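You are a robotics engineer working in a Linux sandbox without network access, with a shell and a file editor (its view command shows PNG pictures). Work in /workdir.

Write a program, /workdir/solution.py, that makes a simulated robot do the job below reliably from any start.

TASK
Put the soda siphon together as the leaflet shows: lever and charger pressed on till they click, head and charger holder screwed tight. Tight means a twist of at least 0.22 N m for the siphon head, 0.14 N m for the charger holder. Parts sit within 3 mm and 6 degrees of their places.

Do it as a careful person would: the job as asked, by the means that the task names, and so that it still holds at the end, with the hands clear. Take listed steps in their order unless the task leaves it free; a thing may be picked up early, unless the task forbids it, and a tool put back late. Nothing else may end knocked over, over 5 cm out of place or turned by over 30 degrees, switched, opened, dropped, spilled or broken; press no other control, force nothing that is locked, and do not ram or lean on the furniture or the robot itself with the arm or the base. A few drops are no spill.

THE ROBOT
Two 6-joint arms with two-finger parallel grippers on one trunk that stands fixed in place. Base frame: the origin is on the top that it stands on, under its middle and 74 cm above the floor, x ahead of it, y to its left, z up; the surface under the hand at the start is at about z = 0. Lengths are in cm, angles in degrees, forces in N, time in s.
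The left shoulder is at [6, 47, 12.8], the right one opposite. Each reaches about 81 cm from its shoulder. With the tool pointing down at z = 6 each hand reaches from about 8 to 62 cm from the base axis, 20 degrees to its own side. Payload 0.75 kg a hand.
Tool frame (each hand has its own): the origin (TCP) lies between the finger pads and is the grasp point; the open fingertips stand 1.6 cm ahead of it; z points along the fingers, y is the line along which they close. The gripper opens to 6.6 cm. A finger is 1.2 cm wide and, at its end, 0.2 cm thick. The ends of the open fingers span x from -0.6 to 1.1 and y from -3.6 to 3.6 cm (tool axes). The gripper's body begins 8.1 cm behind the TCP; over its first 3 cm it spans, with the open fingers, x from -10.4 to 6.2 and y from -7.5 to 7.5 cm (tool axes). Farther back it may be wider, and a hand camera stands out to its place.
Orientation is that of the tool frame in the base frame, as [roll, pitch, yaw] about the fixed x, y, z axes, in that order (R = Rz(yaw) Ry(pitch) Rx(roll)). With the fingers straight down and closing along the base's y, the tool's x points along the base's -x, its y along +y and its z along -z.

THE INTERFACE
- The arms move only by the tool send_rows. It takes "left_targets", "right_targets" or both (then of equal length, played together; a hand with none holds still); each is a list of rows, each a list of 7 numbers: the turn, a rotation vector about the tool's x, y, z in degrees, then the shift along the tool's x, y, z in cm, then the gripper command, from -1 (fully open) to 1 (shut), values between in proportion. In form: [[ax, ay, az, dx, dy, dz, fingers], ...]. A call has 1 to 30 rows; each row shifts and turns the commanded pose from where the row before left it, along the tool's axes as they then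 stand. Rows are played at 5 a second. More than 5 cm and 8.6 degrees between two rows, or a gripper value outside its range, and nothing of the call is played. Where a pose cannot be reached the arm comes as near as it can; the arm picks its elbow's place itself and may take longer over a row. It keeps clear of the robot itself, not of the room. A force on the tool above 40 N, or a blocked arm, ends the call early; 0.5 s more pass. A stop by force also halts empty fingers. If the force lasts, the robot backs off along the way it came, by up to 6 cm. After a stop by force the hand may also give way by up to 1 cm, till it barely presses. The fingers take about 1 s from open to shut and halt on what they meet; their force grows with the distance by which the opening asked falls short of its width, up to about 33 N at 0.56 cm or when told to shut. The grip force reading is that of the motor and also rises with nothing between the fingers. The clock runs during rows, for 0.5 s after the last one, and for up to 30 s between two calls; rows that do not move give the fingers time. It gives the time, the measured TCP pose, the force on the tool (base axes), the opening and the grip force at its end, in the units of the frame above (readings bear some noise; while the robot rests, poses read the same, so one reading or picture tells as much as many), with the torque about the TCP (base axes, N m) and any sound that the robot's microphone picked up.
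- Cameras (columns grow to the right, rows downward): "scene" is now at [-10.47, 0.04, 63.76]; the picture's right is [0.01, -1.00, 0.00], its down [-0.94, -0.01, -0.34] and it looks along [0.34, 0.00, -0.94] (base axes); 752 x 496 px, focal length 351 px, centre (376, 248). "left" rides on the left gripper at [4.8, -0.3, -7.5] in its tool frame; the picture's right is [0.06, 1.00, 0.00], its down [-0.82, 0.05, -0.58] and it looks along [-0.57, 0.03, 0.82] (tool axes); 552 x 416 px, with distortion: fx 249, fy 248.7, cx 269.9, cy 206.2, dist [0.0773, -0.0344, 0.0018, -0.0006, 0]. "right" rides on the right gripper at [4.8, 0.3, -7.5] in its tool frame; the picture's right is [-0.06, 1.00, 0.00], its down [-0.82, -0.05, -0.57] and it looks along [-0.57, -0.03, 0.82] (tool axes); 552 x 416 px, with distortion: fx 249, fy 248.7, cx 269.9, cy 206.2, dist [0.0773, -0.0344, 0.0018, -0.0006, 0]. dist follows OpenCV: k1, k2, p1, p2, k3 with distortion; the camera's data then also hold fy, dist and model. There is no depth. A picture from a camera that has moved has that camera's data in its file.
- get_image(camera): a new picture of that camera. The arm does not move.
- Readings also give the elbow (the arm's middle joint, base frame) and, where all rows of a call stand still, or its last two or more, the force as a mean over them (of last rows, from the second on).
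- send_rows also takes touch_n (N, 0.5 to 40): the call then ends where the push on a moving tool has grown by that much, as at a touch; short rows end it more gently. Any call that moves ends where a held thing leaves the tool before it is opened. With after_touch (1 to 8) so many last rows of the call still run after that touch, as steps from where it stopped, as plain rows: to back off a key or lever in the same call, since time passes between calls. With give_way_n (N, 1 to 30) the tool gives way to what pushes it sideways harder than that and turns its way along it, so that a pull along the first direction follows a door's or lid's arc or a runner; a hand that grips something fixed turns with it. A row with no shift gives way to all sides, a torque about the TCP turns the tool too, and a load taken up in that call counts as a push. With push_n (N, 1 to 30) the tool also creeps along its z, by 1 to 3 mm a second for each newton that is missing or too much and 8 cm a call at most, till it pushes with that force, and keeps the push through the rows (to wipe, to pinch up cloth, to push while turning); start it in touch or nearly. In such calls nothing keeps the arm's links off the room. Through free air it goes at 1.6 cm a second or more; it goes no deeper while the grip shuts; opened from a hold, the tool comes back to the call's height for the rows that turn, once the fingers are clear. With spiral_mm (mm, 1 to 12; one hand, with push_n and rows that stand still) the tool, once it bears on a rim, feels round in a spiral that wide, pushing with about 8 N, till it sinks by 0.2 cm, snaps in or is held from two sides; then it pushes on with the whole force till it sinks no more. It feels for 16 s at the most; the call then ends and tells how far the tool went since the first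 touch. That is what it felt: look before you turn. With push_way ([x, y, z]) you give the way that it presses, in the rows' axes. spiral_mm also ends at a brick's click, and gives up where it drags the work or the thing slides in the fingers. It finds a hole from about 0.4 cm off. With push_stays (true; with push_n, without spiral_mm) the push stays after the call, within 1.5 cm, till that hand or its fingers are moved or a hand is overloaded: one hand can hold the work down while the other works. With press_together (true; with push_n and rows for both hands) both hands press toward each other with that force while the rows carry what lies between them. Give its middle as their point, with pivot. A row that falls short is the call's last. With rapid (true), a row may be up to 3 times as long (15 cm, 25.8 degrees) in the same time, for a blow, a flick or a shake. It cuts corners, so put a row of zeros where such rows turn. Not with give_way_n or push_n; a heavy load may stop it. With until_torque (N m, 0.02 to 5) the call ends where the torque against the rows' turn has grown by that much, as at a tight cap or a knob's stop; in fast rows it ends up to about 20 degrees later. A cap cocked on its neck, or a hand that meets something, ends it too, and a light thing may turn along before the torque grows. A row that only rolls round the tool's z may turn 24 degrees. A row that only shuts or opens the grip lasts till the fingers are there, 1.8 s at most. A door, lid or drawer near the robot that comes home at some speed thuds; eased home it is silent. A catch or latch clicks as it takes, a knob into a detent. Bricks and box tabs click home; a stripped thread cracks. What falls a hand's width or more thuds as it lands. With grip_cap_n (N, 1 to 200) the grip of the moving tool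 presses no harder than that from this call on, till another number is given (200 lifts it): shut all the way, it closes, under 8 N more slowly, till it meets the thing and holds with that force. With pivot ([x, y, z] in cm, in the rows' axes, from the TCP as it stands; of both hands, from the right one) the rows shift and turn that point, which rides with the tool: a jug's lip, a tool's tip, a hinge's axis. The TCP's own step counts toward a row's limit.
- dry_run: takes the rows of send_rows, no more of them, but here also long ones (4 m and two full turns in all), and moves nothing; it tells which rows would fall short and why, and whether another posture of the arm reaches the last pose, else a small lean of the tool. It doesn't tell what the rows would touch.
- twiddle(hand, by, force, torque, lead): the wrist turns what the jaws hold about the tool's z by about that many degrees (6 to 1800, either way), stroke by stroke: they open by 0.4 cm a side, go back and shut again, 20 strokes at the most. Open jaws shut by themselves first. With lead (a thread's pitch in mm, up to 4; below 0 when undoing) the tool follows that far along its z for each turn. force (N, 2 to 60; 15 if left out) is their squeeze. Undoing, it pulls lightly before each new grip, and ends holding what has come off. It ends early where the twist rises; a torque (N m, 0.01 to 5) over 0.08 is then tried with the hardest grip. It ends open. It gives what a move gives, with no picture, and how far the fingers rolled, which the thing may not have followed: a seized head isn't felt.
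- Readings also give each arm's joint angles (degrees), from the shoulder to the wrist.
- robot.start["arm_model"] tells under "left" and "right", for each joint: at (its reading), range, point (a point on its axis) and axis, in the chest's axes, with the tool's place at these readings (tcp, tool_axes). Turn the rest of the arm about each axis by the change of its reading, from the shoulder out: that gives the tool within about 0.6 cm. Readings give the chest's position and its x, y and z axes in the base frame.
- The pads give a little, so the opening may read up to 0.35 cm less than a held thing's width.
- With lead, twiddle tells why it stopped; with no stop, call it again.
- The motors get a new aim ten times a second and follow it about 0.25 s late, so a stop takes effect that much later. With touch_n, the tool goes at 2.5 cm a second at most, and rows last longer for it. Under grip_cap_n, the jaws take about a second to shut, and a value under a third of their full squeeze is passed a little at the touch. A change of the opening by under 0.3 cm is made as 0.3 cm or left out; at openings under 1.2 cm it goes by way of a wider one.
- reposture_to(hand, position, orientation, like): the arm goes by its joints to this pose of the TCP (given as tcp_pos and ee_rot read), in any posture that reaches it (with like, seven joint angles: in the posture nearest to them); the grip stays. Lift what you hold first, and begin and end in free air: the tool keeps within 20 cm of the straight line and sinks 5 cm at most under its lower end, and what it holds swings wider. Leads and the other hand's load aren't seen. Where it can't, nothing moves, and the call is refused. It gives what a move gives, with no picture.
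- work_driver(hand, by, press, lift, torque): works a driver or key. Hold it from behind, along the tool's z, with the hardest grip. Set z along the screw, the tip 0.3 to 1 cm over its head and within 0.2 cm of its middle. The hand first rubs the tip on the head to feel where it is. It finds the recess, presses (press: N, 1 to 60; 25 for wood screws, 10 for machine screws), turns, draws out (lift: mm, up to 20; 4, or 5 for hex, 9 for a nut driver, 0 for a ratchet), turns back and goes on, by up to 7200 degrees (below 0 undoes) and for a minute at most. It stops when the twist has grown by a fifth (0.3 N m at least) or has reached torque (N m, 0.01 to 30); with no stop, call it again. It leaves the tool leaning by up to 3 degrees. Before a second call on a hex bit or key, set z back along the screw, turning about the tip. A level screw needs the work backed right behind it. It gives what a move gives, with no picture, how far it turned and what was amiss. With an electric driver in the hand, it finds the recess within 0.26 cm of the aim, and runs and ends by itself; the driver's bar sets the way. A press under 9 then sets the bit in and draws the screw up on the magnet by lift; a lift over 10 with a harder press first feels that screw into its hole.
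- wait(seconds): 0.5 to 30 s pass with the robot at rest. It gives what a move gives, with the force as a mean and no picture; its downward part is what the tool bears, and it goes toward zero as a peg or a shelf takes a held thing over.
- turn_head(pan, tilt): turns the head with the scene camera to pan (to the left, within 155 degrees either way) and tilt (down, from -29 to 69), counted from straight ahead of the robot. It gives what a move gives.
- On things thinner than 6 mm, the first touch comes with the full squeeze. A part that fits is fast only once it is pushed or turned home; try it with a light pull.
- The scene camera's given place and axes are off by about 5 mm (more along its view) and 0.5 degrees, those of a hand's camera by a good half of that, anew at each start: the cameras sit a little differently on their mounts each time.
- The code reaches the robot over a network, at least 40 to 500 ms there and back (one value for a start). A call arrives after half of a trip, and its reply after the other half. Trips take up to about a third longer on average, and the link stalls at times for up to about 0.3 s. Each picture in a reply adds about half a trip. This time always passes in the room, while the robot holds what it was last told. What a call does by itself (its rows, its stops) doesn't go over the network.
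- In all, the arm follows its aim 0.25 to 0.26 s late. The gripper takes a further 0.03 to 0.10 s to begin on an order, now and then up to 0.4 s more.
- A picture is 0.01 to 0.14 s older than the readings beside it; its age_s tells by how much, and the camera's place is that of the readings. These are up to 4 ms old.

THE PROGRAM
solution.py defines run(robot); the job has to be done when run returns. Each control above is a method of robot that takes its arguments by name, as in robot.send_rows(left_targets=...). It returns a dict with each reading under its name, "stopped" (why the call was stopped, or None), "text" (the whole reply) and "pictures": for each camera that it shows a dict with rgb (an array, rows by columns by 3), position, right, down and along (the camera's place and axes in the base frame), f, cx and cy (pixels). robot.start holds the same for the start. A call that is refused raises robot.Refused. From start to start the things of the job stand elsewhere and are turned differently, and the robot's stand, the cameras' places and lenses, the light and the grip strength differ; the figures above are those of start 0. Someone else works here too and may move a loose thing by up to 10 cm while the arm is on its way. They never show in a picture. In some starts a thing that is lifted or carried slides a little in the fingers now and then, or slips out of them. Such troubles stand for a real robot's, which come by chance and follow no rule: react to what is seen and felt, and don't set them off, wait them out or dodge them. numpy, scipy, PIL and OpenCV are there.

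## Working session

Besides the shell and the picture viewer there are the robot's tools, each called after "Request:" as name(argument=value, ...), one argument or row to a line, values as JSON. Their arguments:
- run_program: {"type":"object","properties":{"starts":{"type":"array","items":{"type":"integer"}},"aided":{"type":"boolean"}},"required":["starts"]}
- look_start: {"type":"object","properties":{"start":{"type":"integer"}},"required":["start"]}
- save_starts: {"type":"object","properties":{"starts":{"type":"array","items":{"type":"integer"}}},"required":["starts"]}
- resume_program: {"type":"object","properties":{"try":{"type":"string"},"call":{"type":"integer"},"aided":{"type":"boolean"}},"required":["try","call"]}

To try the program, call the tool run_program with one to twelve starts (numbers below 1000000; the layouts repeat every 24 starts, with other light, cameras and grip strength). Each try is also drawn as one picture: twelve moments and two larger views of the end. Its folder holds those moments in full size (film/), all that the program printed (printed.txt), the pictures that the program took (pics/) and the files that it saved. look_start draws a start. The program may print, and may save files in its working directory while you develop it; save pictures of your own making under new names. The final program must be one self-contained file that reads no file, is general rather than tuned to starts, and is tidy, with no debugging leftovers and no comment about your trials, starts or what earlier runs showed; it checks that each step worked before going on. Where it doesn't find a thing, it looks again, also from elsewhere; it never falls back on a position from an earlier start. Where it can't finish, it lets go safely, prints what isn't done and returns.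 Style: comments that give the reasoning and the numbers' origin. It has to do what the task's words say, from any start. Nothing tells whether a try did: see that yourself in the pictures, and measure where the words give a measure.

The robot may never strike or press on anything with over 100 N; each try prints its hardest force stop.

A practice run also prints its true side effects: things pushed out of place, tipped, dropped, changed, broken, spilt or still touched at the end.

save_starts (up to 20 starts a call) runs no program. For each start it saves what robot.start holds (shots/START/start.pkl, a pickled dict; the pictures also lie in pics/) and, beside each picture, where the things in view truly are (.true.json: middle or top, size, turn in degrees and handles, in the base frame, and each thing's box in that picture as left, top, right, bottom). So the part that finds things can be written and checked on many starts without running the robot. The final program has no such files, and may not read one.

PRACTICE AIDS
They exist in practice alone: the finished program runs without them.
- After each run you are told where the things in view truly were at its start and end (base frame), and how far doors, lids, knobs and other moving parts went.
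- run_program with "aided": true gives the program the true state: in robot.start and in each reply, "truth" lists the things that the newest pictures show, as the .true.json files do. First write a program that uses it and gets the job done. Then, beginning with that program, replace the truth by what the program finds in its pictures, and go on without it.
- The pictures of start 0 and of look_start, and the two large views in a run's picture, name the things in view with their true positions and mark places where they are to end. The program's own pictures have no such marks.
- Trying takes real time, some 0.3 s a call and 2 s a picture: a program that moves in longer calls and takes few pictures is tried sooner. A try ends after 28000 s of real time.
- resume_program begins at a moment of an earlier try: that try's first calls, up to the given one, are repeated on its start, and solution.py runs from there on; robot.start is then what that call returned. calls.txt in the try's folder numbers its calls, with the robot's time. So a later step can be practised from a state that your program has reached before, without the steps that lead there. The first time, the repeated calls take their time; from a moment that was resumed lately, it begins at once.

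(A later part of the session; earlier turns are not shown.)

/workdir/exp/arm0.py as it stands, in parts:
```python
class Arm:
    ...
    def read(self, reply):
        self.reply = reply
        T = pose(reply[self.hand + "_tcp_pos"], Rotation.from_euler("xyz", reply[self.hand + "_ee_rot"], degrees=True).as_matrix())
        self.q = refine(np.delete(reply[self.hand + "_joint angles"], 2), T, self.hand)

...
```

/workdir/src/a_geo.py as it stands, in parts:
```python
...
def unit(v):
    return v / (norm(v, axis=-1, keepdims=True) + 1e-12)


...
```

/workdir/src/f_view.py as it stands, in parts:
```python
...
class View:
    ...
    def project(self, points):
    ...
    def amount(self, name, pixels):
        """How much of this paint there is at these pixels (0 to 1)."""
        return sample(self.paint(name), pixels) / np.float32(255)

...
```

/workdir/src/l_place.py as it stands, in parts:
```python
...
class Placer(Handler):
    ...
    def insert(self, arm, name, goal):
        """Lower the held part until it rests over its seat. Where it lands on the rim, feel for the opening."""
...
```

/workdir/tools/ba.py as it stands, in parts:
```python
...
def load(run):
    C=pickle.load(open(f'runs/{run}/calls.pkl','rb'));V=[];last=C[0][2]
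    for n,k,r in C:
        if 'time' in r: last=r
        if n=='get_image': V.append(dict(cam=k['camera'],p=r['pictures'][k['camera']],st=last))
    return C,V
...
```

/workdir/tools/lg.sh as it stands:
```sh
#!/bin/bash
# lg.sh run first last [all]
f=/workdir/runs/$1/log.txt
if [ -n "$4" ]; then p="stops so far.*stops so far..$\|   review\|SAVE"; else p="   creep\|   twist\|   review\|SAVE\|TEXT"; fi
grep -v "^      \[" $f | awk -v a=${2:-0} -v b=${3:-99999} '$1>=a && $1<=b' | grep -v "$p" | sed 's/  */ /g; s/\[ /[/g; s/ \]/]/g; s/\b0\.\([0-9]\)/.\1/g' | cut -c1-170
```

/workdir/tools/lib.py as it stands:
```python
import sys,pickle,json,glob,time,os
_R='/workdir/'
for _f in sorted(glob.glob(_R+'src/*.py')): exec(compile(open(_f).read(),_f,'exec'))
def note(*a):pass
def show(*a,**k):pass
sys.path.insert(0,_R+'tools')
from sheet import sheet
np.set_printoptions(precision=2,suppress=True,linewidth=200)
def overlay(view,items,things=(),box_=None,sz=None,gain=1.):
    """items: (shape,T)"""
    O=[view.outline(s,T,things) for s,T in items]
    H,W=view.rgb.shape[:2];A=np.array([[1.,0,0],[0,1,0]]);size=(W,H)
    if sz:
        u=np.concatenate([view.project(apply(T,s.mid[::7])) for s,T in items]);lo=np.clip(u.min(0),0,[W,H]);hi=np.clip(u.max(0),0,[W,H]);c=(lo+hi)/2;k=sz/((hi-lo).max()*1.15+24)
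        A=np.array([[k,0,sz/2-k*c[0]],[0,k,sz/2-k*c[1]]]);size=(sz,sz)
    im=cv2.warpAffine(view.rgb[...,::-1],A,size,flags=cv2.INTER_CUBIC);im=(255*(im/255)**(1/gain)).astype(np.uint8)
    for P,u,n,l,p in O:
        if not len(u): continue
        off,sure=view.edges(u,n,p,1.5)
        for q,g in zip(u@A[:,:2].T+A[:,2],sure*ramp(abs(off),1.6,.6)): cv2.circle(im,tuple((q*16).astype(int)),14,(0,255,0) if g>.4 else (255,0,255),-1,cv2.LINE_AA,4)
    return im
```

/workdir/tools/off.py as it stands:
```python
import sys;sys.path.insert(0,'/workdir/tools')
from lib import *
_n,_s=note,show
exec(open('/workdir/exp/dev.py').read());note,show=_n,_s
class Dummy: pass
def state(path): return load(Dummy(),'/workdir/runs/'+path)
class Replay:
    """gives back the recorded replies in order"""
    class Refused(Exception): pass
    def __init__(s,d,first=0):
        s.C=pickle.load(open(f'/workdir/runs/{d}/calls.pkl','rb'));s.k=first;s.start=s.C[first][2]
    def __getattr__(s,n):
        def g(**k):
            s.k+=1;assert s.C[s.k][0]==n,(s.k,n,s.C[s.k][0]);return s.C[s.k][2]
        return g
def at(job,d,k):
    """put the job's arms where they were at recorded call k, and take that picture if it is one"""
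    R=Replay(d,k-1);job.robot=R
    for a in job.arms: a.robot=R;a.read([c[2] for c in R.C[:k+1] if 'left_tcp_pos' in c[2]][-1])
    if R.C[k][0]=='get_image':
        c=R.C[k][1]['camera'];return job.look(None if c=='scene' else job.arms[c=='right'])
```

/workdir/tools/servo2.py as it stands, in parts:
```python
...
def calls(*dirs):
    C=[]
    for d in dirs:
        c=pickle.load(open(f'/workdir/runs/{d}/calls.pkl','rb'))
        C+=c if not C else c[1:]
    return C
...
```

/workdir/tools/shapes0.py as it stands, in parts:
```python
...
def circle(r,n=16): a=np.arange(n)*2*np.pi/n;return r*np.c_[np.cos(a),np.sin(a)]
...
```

Request:
run_program(
  starts=[200,201,202,203,204,205,206,207],
)

```text
start 200: the program ran to its end; ended at 1381 s after 607 calls; force stops 0; side effects: none; picture: runs/049_start200/film.png
truly, at the start (base frame, cm): soda siphon bottle middle [12.3, -9.7, 7.7], turned -101.0 degrees; neck tube middle [0.4, 25.1, 2.4], turned 13.0 degrees; dip tube middle [18.0, 21.0, 8.2], turned -90.0 degrees; gasket middle [18.8, 6.1, 0.4], turned -75.0 degrees; siphon head middle [30.0, -28.2, 2.8], turned -15.0 degrees; siphon lever middle [22.7, -3.0, 0.9], turned 136.0 degrees; soda charger middle [11.1, 27.9, 0.9], turned -62.0 degrees; charger holder middle [7.0, -27.4, 1.4], turned -112.0 degrees; leaflet middle [42.8, 4.8, 13.3], turned -94.0 degrees; drying block middle [18.0, 21.0, 1.5], turned -90.0 degrees; leaflet middle [65.1, -4.0, 13.3], turned 90.0 degrees
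truly, at the end (base frame, cm): soda siphon bottle middle [10.4, 6.4, 7.7], turned -101.0 degrees; siphon head middle [11.9, 4.7, 17.0], turned 9.0 degrees; siphon lever middle [10.1, 8.6, 19.7], turned 8.0 degrees; charger holder middle [13.8, 6.9, 21.6], turned -50.0 degrees; drying block middle [18.0, 21.0, 1.5], turned -90.0 degrees
The siphon is put together.

start 201: the program ran to its end; ended at 542 s after 274 calls; force stops 0; side effects: siphon bottle is still touched; picture: runs/049_start201/film.png
truly, at the start (base frame, cm): soda siphon bottle middle [19.2, 24.2, 7.7], turned 2.0 degrees; neck tube middle [-13.3, -20.4, 2.4], turned 72.0 degrees; dip tube middle [-0.2, -21.1, 8.2], turned 88.0 degrees; gasket middle [8.4, -22.1, 0.4], turned -16.0 degrees; siphon head middle [8.3, 23.3, 2.8], turned 58.0 degrees; siphon lever middle [-2.6, 31.2, 0.9], turned -48.0 degrees; soda charger middle [1.7, 11.4, 0.9], turned 127.0 degrees; charger holder middle [11.4, -0.5, 1.4], turned 75.0 degrees
truly, at the end (base frame, cm): soda siphon bottle middle [9.3, 12.3, 7.9], turned -45.0 degrees; neck tube middle [9.5, 12.7, 13.4], turned 32.0 degrees; dip tube middle [9.4, 12.6, 9.8], turned 66.0 degrees; gasket middle [9.6, 13.1, 16.5], turned -30.0 degrees; siphon head middle [8.3, 23.3, 2.8], turned 58.0 degrees; siphon lever middle [-2.6, 31.2, 0.9], turned -48.0 degrees; soda charger middle [1.7, 11.4, 0.9], turned 127.0 degrees; charger holder middle [11.4, -0.5, 1.4], turned 75.0 degrees; leaflet middle [-18.4, 7.4, 13.3], turned 88.0 degrees; drying block middle [-0.2, -21.1, 1.5], turned 88.0 degrees
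Setback: the bottle does not come down to the table
Setback: the bottle does not come down to the table
Setback: the bottle does not come down to the table
Setback: the bottle does not come down to the table
Setback: the bottle does not come down to the table
Setback: the bottle does not come down to the table
Setback: the bottle does not come down to the table
Setback: the bottle does not come down to the table
Not done: place the head, screw the head, place the lever, press the lever, place the charger, press the charger, place the holder, screw the holder

start 202: the program ran to its end; ended at 1471 s after 698 calls; force stops 0; side effects: none; picture: runs/049_start202/film.png
truly, at the start (base frame, cm): soda siphon bottle middle [18.1, -19.1, 7.7], turned -172.0 degrees; neck tube middle [10.3, 18.0, 2.4], turned 128.0 degrees; dip tube middle [23.7, 20.0, 8.2], turned -79.0 degrees; gasket middle [29.5, 36.7, 0.4], turned 53.0 degrees; siphon head middle [22.8, 3.2, 2.8], turned -90.0 degrees; siphon lever middle [7.6, 7.6, 0.9], turned 151.0 degrees; soda charger middle [9.3, 25.2, 0.9], turned 73.0 degrees; charger holder middle [12.5, -6.5, 1.4], turned 169.0 degrees; leaflet middle [42.5, 8.2, 13.3], turned -87.0 degrees; drying block middle [23.7, 20.0, 1.5], turned -79.0 degrees; leaflet middle [65.1, 6.0, 13.3], turned 90.0 degrees
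truly, at the end (base frame, cm): soda siphon bottle middle [15.6, 10.3, 7.7], turned -156.0 degrees; siphon head middle [15.4, 12.5, 17.0], turned 153.0 degrees; siphon lever middle [14.6, 8.3, 19.7], turned 152.0 degrees; charger holder middle [12.6, 11.8, 21.5], turned -58.0 degrees; drying block middle [23.7, 20.0, 1.5], turned -79.0 degrees; leaflet middle [42.5, 8.2, 13.3], turned -87.0 degrees
The siphon is put together.

start 203: the program ran to its end; ended at 1993 s after 817 calls; force stops 0; side effects: none; picture: runs/049_start203/film.png
truly, at the start (base frame, cm): soda siphon bottle middle [21.8, 2.5, 7.7], turned 109.0 degrees; neck tube middle [28.8, 29.8, 2.4], turned 21.0 degrees; dip tube middle [15.9, 17.7, 8.2], turned -89.0 degrees; gasket middle [26.7, 13.5, 0.4], turned -166.0 degrees; siphon head middle [21.5, -20.4, 2.8], turned -31.0 degrees; siphon lever middle [26.8, -9.2, 0.9], turned 83.0 degrees; soda charger middle [6.7, 23.2, 0.9], turned -178.0 degrees; charger holder middle [16.6, -9.1, 1.4], turned 178.0 degrees; drying block middle [15.9, 17.7, 1.5], turned -89.0 degrees; leaflet middle [42.8, -2.2, 13.3], turned -87.0 degrees
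truly, at the end (base frame, cm): soda siphon bottle middle [2.7, 13.7, 7.7], turned 93.0 degrees; siphon head middle [0.5, 14.2, 17.0], turned -134.0 degrees; siphon lever middle [4.3, 12.2, 19.7], turned -134.0 degrees; charger holder middle [0.4, 11.3, 21.5], turned -29.0 degrees; drying block middle [15.9, 17.7, 1.5], turned -89.0 degrees
Setback: the gasket is not where it was
Setback: the bottle is not where it was
Setback: the bottle is not where it was
The siphon is put together.

start 204: the program ran to its end; ended at 1339 s after 663 calls; force stops 0; side effects: none; picture: runs/049_start204/film.png
truly, at the start (base frame, cm): soda siphon bottle middle [16.3, -3.6, 7.7], turned 9.0 degrees; neck tube middle [15.4, 16.9, 2.4], turned 13.0 degrees; dip tube middle [6.0, 16.4, 8.2], turned -102.0 degrees; gasket middle [21.9, 17.8, 0.4], turned 106.0 degrees; siphon head middle [6.9, -11.8, 2.8], turned 175.0 degrees; siphon lever middle [24.9, -13.4, 0.9], turned 86.0 degrees; soda charger middle [16.6, 9.5, 0.9], turned -2.0 degrees; charger holder middle [15.3, -22.9, 1.4], turned -52.0 degrees; leaflet middle [42.2, -2.5, 13.3], turned -90.0 degrees; drying block middle [6.0, 16.4, 1.5], turned -102.0 degrees; leaflet middle [65.1, -4.0, 13.3], turned 90.0 degrees
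truly, at the end (base frame, cm): soda siphon bottle middle [26.2, 9.8, 7.7], turned 25.0 degrees; siphon head middle [27.6, 8.0, 17.0], turned 5.0 degrees; siphon lever middle [26.0, 12.1, 19.7], turned 5.0 degrees; charger holder middle [29.6, 10.1, 21.5], turned -85.0 degrees; drying block middle [6.0, 16.4, 1.5], turned -102.0 degrees
The siphon is put together.

start 205: the program ran to its end; ended at 1434 s after 688 calls; force stops 0; side effects: none; picture: runs/049_start205/film.png
truly, at the start (base frame, cm): soda siphon bottle middle [12.0, 3.6, 7.7], turned -117.0 degrees; neck tube middle [3.6, 27.0, 2.4], turned 149.0 degrees; dip tube middle [20.7, 24.2, 8.2], turned -83.0 degrees; gasket middle [19.1, -7.1, 0.4], turned -10.0 degrees; siphon head middle [15.3, -21.8, 2.8], turned 134.0 degrees; siphon lever middle [4.9, -10.9, 0.9], turned -5.0 degrees; soda charger middle [9.0, -10.7, 0.9], turned -86.0 degrees; charger holder middle [3.5, -25.7, 1.4], turned -10.0 degrees; leaflet middle [42.7, -0.3, 13.3], turned -94.0 degrees; drying block middle [20.7, 24.2, 1.5], turned -83.0 degrees; leaflet middle [65.1, -4.0, 13.3], turned 90.0 degrees
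truly, at the end (base frame, cm): soda siphon bottle middle [12.0, 4.2, 7.7], turned -116.0 degrees; siphon head middle [10.9, 2.2, 17.0], turned -62.0 degrees; siphon lever middle [14.0, 5.2, 19.7], turned -62.0 degrees; charger holder middle [13.6, 1.2, 21.5], turned -33.0 degrees; drying block middle [20.7, 24.2, 1.5], turned -83.0 degrees
Setback: the charger is not on its seat
Setback: the charger is not on its seat
The siphon is put together.

start 206: the program ran to its end; ended at 1359 s after 682 calls; force stops 0; side effects: none; picture: runs/049_start206/film.png
truly, at the start (base frame, cm): soda siphon bottle middle [6.8, -11.9, 7.7], turned 108.0 degrees; neck tube middle [11.6, 26.6, 2.4], turned 96.0 degrees; dip tube middle [21.5, 11.8, 8.2], turned -94.0 degrees; gasket middle [1.8, 19.2, 0.4], turned 145.0 degrees; siphon head middle [24.9, -9.8, 2.8], turned 17.0 degrees; siphon lever middle [15.2, -29.6, 0.9], turned -113.0 degrees; soda charger middle [4.3, -20.9, 0.9], turned 71.0 degrees; charger holder middle [22.4, -19.8, 1.4], turned -3.0 degrees; leaflet middle [43.9, -11.7, 13.3], turned -90.0 degrees
truly, at the end (base frame, cm): soda siphon bottle middle [11.9, -7.6, 7.7], turned 100.0 degrees; siphon head middle [9.7, -7.9, 17.0], turned -114.0 degrees; siphon lever middle [14.0, -8.4, 19.7], turned -113.0 degrees; charger holder middle [10.5, -10.7, 21.5], turned -41.0 degrees; leaflet middle [43.9, -11.7, 13.3], turned -90.0 degrees; drying block middle [21.5, 11.8, 1.5], turned -94.0 degrees
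The siphon is put together.

start 207: the program ran to its end; ended at 1564 s after 710 calls; force stops 0; side effects: none; picture: runs/049_start207/film.png
truly, at the start (base frame, cm): soda siphon bottle middle [1.0, 10.7, 7.7], turned -118.0 degrees; neck tube middle [21.3, -7.0, 2.4], turned -40.0 degrees; dip tube middle [1.2, -20.3, 8.2], turned 88.0 degrees; gasket middle [9.2, 11.2, 0.4], turned -92.0 degrees; siphon head middle [14.2, 29.0, 2.8], turned -172.0 degrees; siphon lever middle [15.3, 11.5, 0.9], turned -150.0 degrees; soda charger middle [7.0, -11.9, 0.9], turned -73.0 degrees; charger holder middle [2.6, 32.4, 1.4], turned 122.0 degrees
truly, at the end (base frame, cm): soda siphon bottle middle [0.7, 17.3, 7.7], turned -127.0 degrees; siphon head middle [1.1, 19.5, 17.0], turned 137.0 degrees; siphon lever middle [-0.8, 15.6, 19.8], turned 137.0 degrees; charger holder middle [-1.7, 19.6, 21.6], turned 122.0 degrees; drying block middle [1.2, -20.3, 1.5], turned 88.0 degrees
Setback: the charger is not on its seat
The siphon is put together.
```

```bash
cd /workdir; tools/lg.sh 049_start201 170 240 all | grep -v "in hand\|outlook" | tail -50 | cut -c1-130; echo; tools/lg.sh 049_start205 0 999 | grep -B14 -A6 SETBACK | cut -c1-140 | head -70
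```

```text
172 creep [-.05 .06 .01] .00 [.16 -0. -.26] -.40
172 lowered dip tube [0. 0.] 12.54 [-.06 -.06] [-.16 0. .26]
175 creep [-.03 -.03 -.36] .00 [.13 .02 .04] -.12
176 creep [.01 .05 -.04] .00 [.22 .01 .06] .50
176 lowered dip tube [0. 0.] .19 [-.1 .01] [-.22 -.01 -.06]
180 seated dip tube .60 [-.02 -.01 .09 .23 .1 -0.]
182 STEP place gasket 370.60
182 take gasket 1.64 right [83.43 -11.38 134.23 .99 57.78 52.92] [0. 0. -1.] (0, 0, .45)
184 sighted gasket .88 [.01 .02 -0. -0. 0. 0.]
186 sighted gasket .83 [.01 0. .02 -0. 0. -0.]
186 sighted gasket .87 [-.01 -0. .03 -0. 0. -0.]
188 creep [.01 0. -.63] .00 [.01 -.06 -.17] .99
189 creep [0. 0. -.43] .00 [.1 -.07 -.17] .02
190 creep [-.01 .05 -.2] .00 [.15 -.07 -.17] .23
191 creep [-.06 -.03 -.07] .00 [.04 -.05 -.17] .42
192 grip gasket 2.59 6.00
196 vantages [[2.5, 2.5, -2.5], [2.5, -2.5, -2.5]] [171.52 171.21]
201 sighted dip tube .57 [-0. -.06 .07 -0. 0. 0.]
204 creep [-.05 -.06 -1.49] .00 [.18 -.06 .1] .24
205 creep [.07 .02 -1.19] .00 [.32 -.07 .01] .67
206 creep [.08 .02 -.94] .00 [.36 -.06 -.01] -.44
207 creep [-.06 -.01 -.66] .00 [.25 -.06 .1] .47
208 creep [-.06 -.08 -.48] .00 [.16 -.05 .09] .43
209 creep [-.03 -.03 -.08] .00 [.21 -.06 .07] .43
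210 creep [-.03 .04 .05] .00 [.31 -.08 .07] .60
210 lowered gasket [0. 0.] .15 [.01 -.05] [-.31 .08 -.07]
215 seated gasket .84 [-.03 -.1 .05 .82 .25 -0.]
217 STEP place head 425.60
217 move bottle 24.66 [19.2 14.4 0.]
217 take bottle 1.01 left [91.65 26.08 60.87 -6.72 79.15 17.24] [-.26 0. -.97] (0, 0, 10.2)
220 sighted gasket .86 [-.03 .07 -.09 0. 0. -0.]
222 sighted gasket .82 [.02 -.1 -.06 0. 0. -0.]
222 sighted gasket .91 [-.02 .08 .05 0. 0. -0.]
224 creep [.3 -1.06 -3.88] .00 [-.24 .07 .14] -.47
225 creep [.27 -.95 -3.74] .01 [-.05 .06 .13] .08
226 creep [.23 -.91 -3.39] .00 [-.31 .08 .11] -.78
227 creep [.26 -.81 -3.23] .00 [-.17 .08 .14] -.44
228 creep [.23 -.68 -2.96] .00 [-.06 .06 .13] .38
229 creep [.21 -.78 -2.6] .00 [-.22 .04 .16] .52
230 creep [.21 -.75 -2.43] .00 [-.25 .06 .17] -.55
231 creep [.1 -.67 -1.89] .00 [-.67 .06 .05] -.21
232 creep [.06 -.61 -1.53] .00 [-.91 .05 .02] -.41
233 creep [.06 -.35 -1.3] .00 [-.87 .03 .02] .04
234 creep [.03 -.27 -1.18] .03 [-.85 .04 0.] -.25
235 creep [.02 -.08 -1.12] .10 [-.41 .05 .02] -.33
236 creep [.02 .02 -1.05] .18 [-.07 .04 .04] .24
237 creep [-0. -.07 -.61] .00 [-.23 .01 .04] .54
238 creep [.01 -.06 -.46] .02 [-.13 -.03 -.1] .52
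239 creep [.02 -.06 -.29] .03 [-.04 -.04 -.08] .68
240 creep [.03 -.04 -.1] .01 [-.03 -.03 -.02] .44

470 short .02 [13.03 1.5 23.82] [11.22 4.37 14.3]
471 grip charger 1.64 33.00
472 push 6 11.16 [2.1, -10.4, 19.1] [13.06 1.53 23.77] []
473 push 8 12.90 [4.3, -16.7, 22.4] [13.15 1.56 23.56] []
474 push 10 16.27 [2.5, -16.5, 25.7] [13.15 1.6 23.55] []
475 push 12 17.70 [2.9, -13.0, 26.0] [13.16 1.63 23.51] []
476 push 14 18.27 [-.1, -2.7, 19.5] [13.2 1.67 23.44] []
477 push 16 20.45 [1.3, -11.3, 30.8] [13.21 1.67 23.43] []
478 push 18 20.05 [1.4, -7.5, 27.5] [13.22 1.67 23.41] []
479 push 20 23.06 [2.5, -13.1, 32.3] [13.23 1.67 23.35] []
480 push 22 19.85 [-.7, 3.7, 20.5] [13.23 1.68 23.15] []
481 push 24 23.14 [2.3, -7.8, 30.2] [13.25 1.67 22.83] []
482 push 26 23.94 [1.6, -9.2, 32.3] [13.27 1.66 22.57] []
483 push 28 24.33 [.4, -1.9, 27.9] [13.32 1.63 22.] []
483 SETBACK the charger is not on its seat
497 retrace .46 [-.06 -.11 .12]
497 turned [.58 .58 .29 .27 .27 .26 .26 .26 .25 .25 .26 .27 .28 .26 .24 .23 .22 .22 .22 .25 .25 .24 .27 .58]
497 seated charger .80 [.02 -.01 .45 -3. 3.71 -0.]
497 STEP press charger 1013.90
497 reach down charger left 1.43 .00 [80.34 24.84 45.02 3.18 107.88 107.51]
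499 sighted head .82 [0. .03 -.07 -0. -0. .26]
504 short -.02 [13.09 1.47 23.76] [11.23 4.4 14.28]
505 grip charger 1.64 32.60
506 push 6 7.93 [-1.4, 14.4, 2.1] [13.09 1.51 23.76] []
507 push 9 11.84 [-.2, 3.4, 13.5] [13.09 1.5 23.75] []
508 push 12 13.75 [-1.6, 10.3, 10.0] [13.09 1.51 23.75] []
509 push 15 16.52 [-1.7, 7.5, 16.0] [13.09 1.52 23.74] []
510 push 18 20.89 [1.1, -7.0, 27.3] [13.13 1.53 23.71] []
511 push 21 21.64 [.5, -6.8, 28.8] [13.14 1.57 23.62] []
512 push 24 23.31 [1.9, -8.4, 33.2] [13.15 1.56 23.5] []
513 push 27 23.90 [.5, -4.9, 30.7] [13.19 1.56 23.25] []
514 push 30 22.87 [.8, -7.2, 31.2] [13.24 1.5 22.46] []
514 SETBACK the charger is not on its seat
528 retrace .46 [-.04 -.14 .17]
528 turned [.57 .57 .27 .26 .26 .26 .25 .26 .24 .24 .25 .27 .27 .26 .23 .22 .21 .21 .22 .23 .24 .23 .26 .58]
528 seated charger .79 [-.01 -.01 .36 -1.92 4.35 0.]
528 STEP press charger 1079.00
528 reach down charger left 1.43 .00 [80.31 24.86 45.02 3.18 107.86 107.81]
530 sighted head .82 [-.03 .03 -.06 -0. -0. .09]
```

```bash
cd /workdir && tools/lg.sh 049_start201 241 280 all | grep -v "outlook" | cut -c1-130 | head -40; tools/lg.sh 049_start205 530 560 | cut -c1-110;  tools/lg.sh 049_start207 0 999 | grep -A32 "STEP press charger" | grep -v "turned\|sighted" | cut -c1-110 | head -60; python3 - <<'E'
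import pickle
C=pickle.load(open('/workdir/runs/049_start201/calls.pkl','rb'))
for k in range(241,256):
    n,a,r=C[k]
    if n!='get_image': print(k,len(a.get('left_targets',[])),r['left_tcp_pos'],r['left_ee_rot'],r['left_gripper_width'],r['left_force'])
E
```

```text
241 creep [-0. -.06 .05] .00 [-.07 -.03 -.04] .33
242 grip bottle 5.98 32.90
243 lane 28
246 creep [-.1 .31 -2.3] .20 [1.09 .53 -.08] 12.47
246 SETBACK the bottle does not come down to the table
247 lane 9
250 creep [-.09 .27 -2.43] .16 [1.55 .36 .04] 13.56
250 SETBACK the bottle does not come down to the table
251 lane 6
254 creep [-.03 .3 -2.45] .16 [1.52 .39 .01] 13.49
254 SETBACK the bottle does not come down to the table
255 lane 4
258 creep [-.04 .46 -2.45] .14 [1.69 .29 .08] 13.54
258 SETBACK the bottle does not come down to the table
259 lane 4
262 creep [-.01 .56 -2.41] .16 [2.18 .1 -.3] 13.21
262 SETBACK the bottle does not come down to the table
263 lane 4
266 creep [-.04 .35 -2.35] .16 [1.56 .01 -.17] 11.60
266 SETBACK the bottle does not come down to the table
267 lane 4
270 creep [-.04 .38 -2.3] .15 [1.43 -.08 .07] 11.34
270 SETBACK the bottle does not come down to the table
271 lane 4
274 creep [.03 .3 -2.24] .15 [1.42 .17 -.19] 11.45
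530 sighted head .82 [-.03 .03 -.06 -0. -0. .09]
536 short .02 [13.03 1.43 23.79] [11.2 4.38 14.28]
537 grip charger 1.62 32.80
538 push 6 7.28 [-2.6, 15.9, 1.8] [12.97 1.38 23.66] []
539 push 10 12.35 [-.7, 7.0, 11.7] [12.98 1.37 23.65] []
540 push 14 15.21 [.2, -.7, 22.2] [12.98 1.36 23.65] []
541 push 18 19.52 [-2.3, 12.4, 14.8] [12.98 1.36 23.64] []
542 push 22 20.19 [.4, -4.0, 28.2] [13. 1.38 23.57] []
543 push 26 23.88 [-1.3, 7.8, 21.6] [13.04 1.35 23.14] ['snap']
549 STEP place holder 1120.60
553 take holder 2.71 right [108.39 -15.54 137.9 -8.94 59.57 128.56] [.99 -0. -.13] (0, 0, 4.6)
555 sighted holder .78 [.09 -.02 -.08 0. 0. -.05]
557 sighted holder .72 [.05 0. -.03 0. 0. .09]
557 sighted holder .76 [-.02 0. .01 0. 0. -.03]
558 end for end -2.64
519 STEP press charger 1120.80
519 reach down charger left .35 .00 [109.25 -11.76 94.17 -2.6 95.48 -19.06]
526 short .01 [-2.82 19.25 23.85] [-.02 17.26 14.34]
527 grip charger 1.62 33.10
528 push 6 7.13 [-1.8, -2.3, 13.4] [-2.84 19.27 23.83] []
529 push 8 10.98 [-1.2, -3.9, 17.7] [-2.84 19.28 23.8] []
530 push 10 10.44 [.9, 2.3, 12.1] [-2.82 19.27 23.81] []
531 push 12 14.70 [-2.6, -5.9, 22.2] [-2.81 19.35 23.68] []
532 push 14 15.90 [-1.9, -2.4, 20.9] [-2.8 19.35 23.66] []
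533 push 16 18.26 [-.8, -3.5, 23.6] [-2.75 19.4 23.58] []
534 push 18 17.95 [-.3, -2.1, 23.0] [-2.71 19.44 23.49] []
535 push 20 19.12 [-2.2, -4.5, 24.9] [-2.69 19.5 23.31] []
536 push 22 18.86 [.9, -2.2, 23.7] [-2.67 19.51 23.17] []
537 push 24 19.09 [-.5, -.4, 24.2] [-2.64 19.59 22.86] []
538 push 26 19.33 [-.5, -3.0, 25.4] [-2.59 19.66 22.45] []
538 SETBACK the charger is not on its seat
552 retrace .33 [.05 -.06 -.07]
552 seated charger .58 [.1 .09 .46 -2.99 2.83 0.]
552 STEP press charger 1190.10
552 reach down charger left .35 .00 [109.05 -11.62 94.2 -2.6 95.31 -19.96]
559 short .03 [-2.8 19.22 23.82] [-.03 17.2 14.29]
560 grip charger 1.62 32.90
561 push 6 7.32 [.2, -.5, 11.8] [-2.79 19.23 23.81] []
562 push 9 12.21 [-.9, -5.4, 20.0] [-2.8 19.23 23.8] []
563 push 12 12.10 [-.1, -3.8, 18.8] [-2.8 19.25 23.77] []
564 push 15 12.88 [-.7, -.5, 17.4] [-2.8 19.3 23.6] ['snap']
570 STEP place holder 1229.60
570 take holder 2.96 left [91.61 -18.31 142.31 6.01 66.44 -146.97] [.97 -0. -.26] (0, 0, 4.6)
576 end for end -3.44
580 grip holder 2.57 32.90
582 in hand holder .27 .27 .30 [.1 -.05 .04 .14 .99 .45] [.15 .02 .35 -.01 3.82 -.19]
585 in hand holder .33 .37 .37 [.05 -.02 -.09 .03 -.43 .18] [.02 0. -.05 .1 -1.32 .12]
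585 vantages [[-2.5, 2.5, .0], [-5.0, -2.5, .0]] [99.09 203.49]
587 in hand holder .33 .31 .34 [.02 -.02 0. .03 .25 .13] [.13 -.04 .4 .17 4.08 .36]
589 in hand holder .29 .35 .46 [.03 .01 -.02 .01 -.9 -.03] [.17 .05 .16 -.11 2.13 -.51]
590 charger top .32 [.01 .05 .01 -2.18 2.25 0.]
599 lowered holder [0. 0.] 5.04 [.03 -.02] [-.14 .06 .05]
600 in hand holder .38 .52 .53 [.01 .01 -0. -.01 -.03 -.04] [.02 -.01 -.02 -.02 .45 .06]
604 lowered holder [0. 0.] .73 [-.07 .01] [-.5 .01 .15]
608 seated holder .52 [.1 .08 .37 1.44 .66 0.]
611 STEP screw holder 1313.40
611 reach down holder left 1.21 325.00 [108.89 -11.84 93.37 -2.6 96.33 159.56]
618 short .02 [-2.54 19.52 24.36] [-.01 17.22 14.3]
619 grip holder 2.52 32.40
626 reach down holder left 1.21 325.00 [108.8 -11.97 93.49 -2.6 96.33 159.66]
241 3 [7.24, -8.53, 10.67] [177.6, 15.2, 104.3] 6.61 [0.6, -5.4, 6.1]
242 4 [7.26, -8.51, 10.61] [177.6, 15.1, 104.3] 5.98 [0.1, 13.3, 1.1]
243 5 [7.28, -8.42, 12.34] [177.2, 14.0, 104.4] 5.98 [0.2, 2.1, -12.1]
244 30 [19.24, 14.56, 12.69] [177.7, 13.6, 103.4] 5.98 [3.6, -13.8, -0.2]
245 3 [19.41, 14.2, 12.7] [177.7, 14.8, 103.7] 5.98 [-0.9, 1.3, 12.1]
246 3 [19.44, 14.1, 12.73] [177.6, 15.3, 103.7] 5.98 [2.3, -4.8, 20.1]
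247 4 [19.43, 14.1, 12.72] [177.6, 15.4, 103.7] 5.98 [2.9, -4.6, 17.7]
248 11 [12.22, 12.09, 12.84] [177.6, 13.6, 88.6] 5.98 [3.7, -12.4, -0.4]
249 3 [12.26, 11.66, 12.85] [177.6, 15.2, 88.5] 5.98 [1.5, -6.4, 18.9]
250 3 [12.25, 11.71, 12.85] [177.6, 15.5, 88.5] 5.98 [2.2, -7.7, 19.9]
251 4 [12.24, 11.73, 12.84] [177.6, 15.6, 88.5] 5.98 [2.6, -6.6, 19.1]
252 8 [9.84, 13.12, 12.89] [177.7, 13.9, 88.7] 5.98 [3.1, -13.6, -0.3]
253 3 [9.85, 12.8, 12.89] [177.5, 15.2, 88.6] 5.98 [2.2, -9.3, 17.0]
254 3 [9.83, 12.85, 12.88] [177.5, 15.7, 88.6] 5.98 [1.7, -7.3, 21.2]
255 4 [9.83, 12.88, 12.91] [177.5, 15.8, 88.6] 5.98 [1.8, -6.6, 18.6]
```

```bash
cd /workdir && python3 - <<'E'
import glob,re
for part in('charger','lever'):
  out=[]
  for f in sorted(glob.glob('runs/04[1-9]_*/log.txt')):
    L=open(f).read().split('\n');o=[]
    for i,l in enumerate(L):
        if f'STEP press {part}' in l:
            P=[]
            for m in L[i+1:]:
                if 'STEP' in m: break
                if ' push ' in m:
                    n=[float(x) for x in re.findall(r'-?\d+\.?\d*',m)];P.append((n[1],n[2],n[8],'snap' in m))
            if P: o.append('%d/%d%s(%.1f)'%(P[-1][0],max(p[1] for p in P),'' if P[-1][3] else 'X',P[0][2]-P[-1][2]))
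    if o: out.append(f.split('/')[1][9:]+':'+','.join(o))
  print(part,' '.join(out))
E
tools/lg.sh 049_start203 0 999 | grep -B7 -A9 "SETBACK the bottle" | cut -c1-150
```

```text
charger 16:26/23(0.7) 17:20/16(0.5) 19:22/22(0.6) 20:20/23(0.5) 22:22/24(0.6) 23:12/12(0.5) 42:22/21(0.8) 45:22/21(0.6) 59:28/24(0.9) 61:12/12(0.4) 120:20/17(0.5) 121:18/24(0.8) 122:18/20(0.5) 123:18/19(0.4) 124:24/22(0.7) 125:18/20(0.5) 126:26/24(1.1) 127:20/18(0.6) 128:16/16(0.5) 129:14/14(0.4) 131:24/22(0.7) 132:22/22(0.7) 133:18/21(0.5) 134:20/20(0.5) 136:14/15(0.5) 137:18/17(0.5) 139:18/17(0.5) 140:18/18(0.5) 141:18/19(0.5) 142:20/22(0.6) 157:12/12(0.4) 161:24/21(0.6) 162:16/17(0.5) 155:16/15(0.4) 200:16/15(0.5) 202:22/20(0.5) 203:22/21(0.5) 204:22/22(0.6) 205:28/24X(1.8),30/23X(1.3),26/23(0.5) 206:18/16(0.5) 207:26/19X(1.4),15/12(0.2)
lever 16:10/13(0.1) 17:18/18(0.1) 19:22/23(0.1) 20:20/23(0.1) 22:20/20(0.1) 23:16/19(0.1) 42:8/13(0.1) 45:22/22(0.1) 59:18/17(0.1) 61:8/13(0.1) 120:12/16(0.1) 121:12/15(0.1) 122:16/20(0.1) 123:20/19(0.1) 124:15/14(0.1) 125:10/13(0.1) 126:20/18(0.1) 127:10/12(0.1) 128:10/14(0.1) 129:14/17(0.1) 131:18/20(0.1) 132:16/18(0.0) 133:20/20(0.1) 134:10/12(0.1) 136:20/24(0.1) 137:16/19(0.1) 139:10/13(0.1) 140:10/13(0.1) 141:10/13(0.1) 142:16/21(0.1) 157:18/16(0.1) 161:8/12(0.1) 162:8/12(0.1) 155:14/19(0.1) 200:8/12(0.1) 202:16/20(0.1) 203:12/16(0.1) 204:12/14(0.1) 205:8/10(0.1) 206:10/12(0.1) 207:12/14(0.1)
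590 STEP screw holder 1372.60
590 steady 3.00 right [66.63 43.95 89.39 -75.62 -77.62 41.66]
593 flank 58 [-2.8 2.9]
595 flank 61 [-2.8 3.7]
601 held 6.10 27.40
601 reach down holder left 1.33 170.00 [96.01 -.52 79.84 7.02 100.4 161.07]
603 sighted head .00 [0. 0. 0. 0. 0. 0.]
603 SETBACK the bottle is not where it was
617 retrace .15 [-.92 .42 .02]
617 retrace .03 [26.65 -6.97 -.12]
672 retrace .42 [-.22 .2 .07]
672 turned [.26 .22 .12 .08 .07 .1 .14 .1 .09 .11 .12 .1 .12 .1 .08 .1 .09 .1 .09 .09 .1 .08 .09 .11]
672 sighted head .40 [-0. -.01 -.02 0. 0. .07]
672 STEP screw holder 1596.00
672 steady 3.04 right [67.01 43.9 89.49 -75.34 -77.37 41.55]
675 flank 58 [-2.9 2.8]
677 flank 61 [-3. 3.6]
683 held 6.01 27.90
683 reach down holder left 1.42 170.00 [96.34 -.38 79.67 7.02 100.43 164.01]
686 sighted head .07 [-.16 .18 -0. 0. 0. 5.03]
686 SETBACK the bottle is not where it was
700 retrace .19 [-.73 .42 .05]
700 turned [.21 .48 .48 .21 .22 .24 .26 .26 .26 .25 .26 .26 .27 .28 .24 .25 .24 .23 .23 .22 .22 .22 .21 .21]
700 sighted head .80 [-0. 0. .02 -0. -0. -.02]
700 STEP screw holder 1681.20
700 reach down holder left 1.39 165.00 [97.1 .54 78.56 7.01 100.62 162.9]
702 sighted head .56 [.09 .1 -.02 -0. -0. 1.71]
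707 short -.03 [.32 11.33 24.24] [2.5 13.92 14.27]
708 grip holder 2.59 28.00
714 reach down holder left 1.44 170.00 [96.85 .41 78.71 7.02 100.6 164.35]
```

```bash
cd /workdir && cat > tools/t_flank2.py <<'E'
import sys;sys.path.insert(0,'/workdir/tools')
from off import *
d=sys.argv[1];job=state(d+'/'+sys.argv[2]);ims=[]
foot=job.things['bottle'][:3,3]*(1,1,0);print(foot)
for k in map(int,sys.argv[3:]):
    v=at(job,d,k);im=v.rgb[...,::-1].copy()
    side, across = unit(np.cross(Z, foot - v.eye)), np.linspace(-5.5, 5.5, 111)
    P = foot + across[:, None, None] * side + np.linspace(2, 10, 17)[:, None] * Z
    a=v.amount('teal',v.project(P));print(k,''.join('#' if t>.5 else '.' for t in np.percentile(a,75,axis=1)))
    for u,t in zip(v.project(P)[::2].reshape(-1,2),a[::2].ravel()): cv2.circle(im,tuple(u.astype(int)),1,(0,255,0) if t>.5 else (0,0,255),-1)
    ims.append(im)
cv2.imwrite('/workdir/view/p.png',np.hstack(ims))
E
ls runs/049_start203/*.pkl | xargs -n1 basename | tr '\n' ' '; python3 tools/t_flank2.py 049_start203 state_1_0.pkl 593 595 603; grep -h " flank " runs/04*/log.txt | python3 -c "
import sys,re,numpy as np
R=[[float(x) for x in re.findall(r'-?\d+\.?\d*',l)] for l in sys.stdin];R=np.array([r for r in R if len(r)==4])
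print(len(R),'span hist',dict(zip(*np.unique((R[:,3]-R[:,2]).round(1),return_counts=True))).items().__repr__().replace('np.float64','').replace('np.int64',''))
print('mid',np.percentile(abs(R[:,2]+R[:,3])/2,[50,90,99,100]))"
```

```text
calls.pkl shown.pkl state_10_0.pkl state_11_0.pkl state_1_0.pkl state_1_1.pkl state_1_2.pkl state_2_0.pkl state_3_0.pkl state_4_0.pkl state_5_0.pkl state_6_0.pkl state_7_0.pkl state_8_0.pkl state_9_0.pkl state_9_1.pkl [ 3.77 13.52  0.  ]
593 ...........................##########################################################...................####...
595 ...........................##########################################################.....#######..............
603 ....................................############################...............................................
244 span hist dict_items([((4.9), (3)), ((5.0), (11)), ((5.1), (15)), ((5.2), (12)), ((5.3), (16)), ((5.4), (18)), ((5.5), (6)), ((5.6), (21)), ((5.7), (29)), ((5.8), (42)), ((5.9), (33)), ((6.0), (22)), ((6.1), (8)), ((6.2), (1)), ((6.4), (2)), ((6.5), (3)), ((6.6), (2))])
mid [0.1    0.285  0.4785 0.55  ]
```

View /workdir/view/p.png

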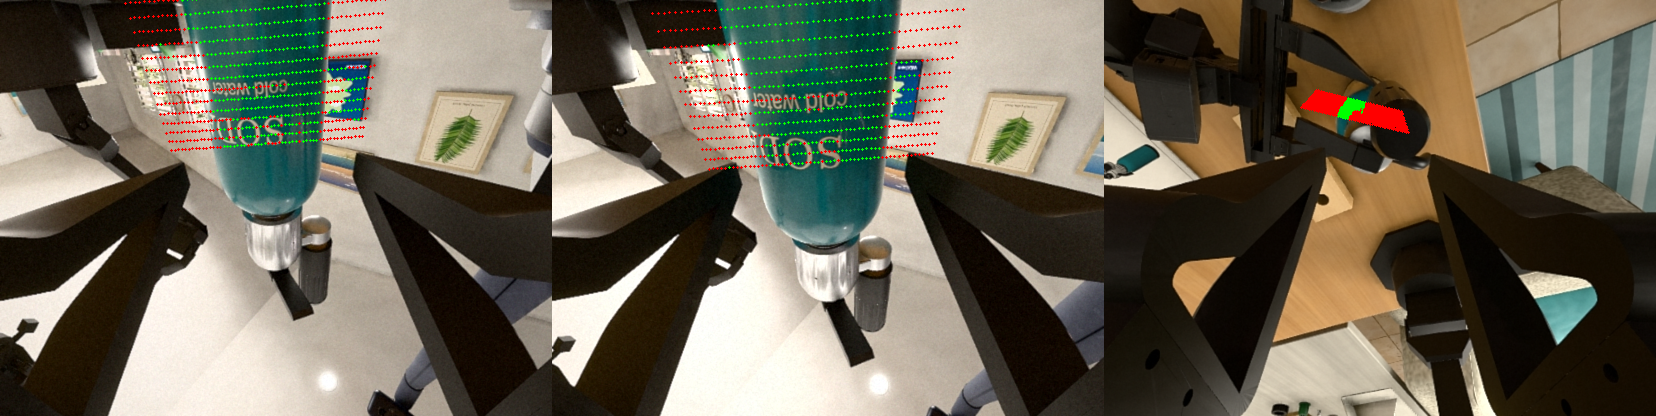

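```bash
cd /workdir; wc -l src/*.py; ls; ls tools exp bak; ls -d 0[4-9]* runs/* 2>/dev/null | tail -20
```

```text
    67 src/a_geo.py
   136 src/b_shape.py
    93 src/c_kin.py
   125 src/d_body.py
   323 src/e_arm.py
   226 src/f_view.py
   144 src/g_find.py
   109 src/h_calib.py
   151 src/i_grasp.py
   257 src/j_cell.py
   196 src/k_hand.py
   242 src/l_place.py
   122 src/m_fasten.py
    83 src/n_job.py
  2274 total
__pycache__
bak
exp
pics
runs
shots
solution.py
src
start0
tools
view
bak:
src_0
src_037
src_039
src_041
src_042
src_043
src_046
src_047pre
src_1
src_2

exp:
arm0.py
b2.py
base.py
dev.py
h.py
k1.py
m.py
m1.py
m10.py
m11.py
m2.py
m3.py
m4.py
m5.py
m6.py
m7.py
m8.py
m9.py
m_sp.py
rec.py
survey.py

tools:
ba.py
both.py
build.sh
cal5.py
calls.py
ed.py
epi.py
gauge.py
geo.py
grip.py
harvest.py
hv.py
idp.py
idq.py
kinfit.py
lag.py
lag2.py
lg.sh
lib.py
lin.py
lin2.py
maps.py
mk_fall.sh
mock.py
nopick.py
off.py
pecks.sh
pics.py
pk.py
plot.py
pp.py
replay.py
servo.py
servo2.py
shapes0.py
shapes1.py
sheet.py
shown.py
t_aim.py
t_bias.py
t_cal2.py
t_dry.py
t_dry2.py
t_dry3.py
t_dry4.py
t_edges.py
t_fallen.py
t_fallen2.py
t_find.py
t_fing.py
t_fing2.py
t_flank.py
t_flank2.py
t_headfind.py
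t_job.py
t_l6.py
t_lane.py
t_leaf.py
t_lever.py
t_lever2.py
t_lever3.py
t_lever4.py
t_lever5.py
t_lever6.py
t_mem.py
t_mount.py
t_mount2.py
t_mount3.py
t_mouth.py
t_neck.py
t_pick.py
t_plan.py
t_radii.py
t_rests.py
t_ribs.py
t_ribs2.py
t_route.py
t_route2.py
t_route3.py
t_seat.py
t_second.py
t_table.py
t_tilt.py
tab.py
twists.py
zoom.py
runs/044_start130
runs/045_start133
runs/046_start140
runs/046_start141
runs/046_start142
runs/046_start143
runs/046_start155
runs/046_start157
runs/046_start161
runs/046_start162
runs/047_start155
runs/048_start130
runs/049_start200
runs/049_start201
runs/049_start202
runs/049_start203
runs/049_start204
runs/049_start205
runs/049_start206
runs/049_start207
```

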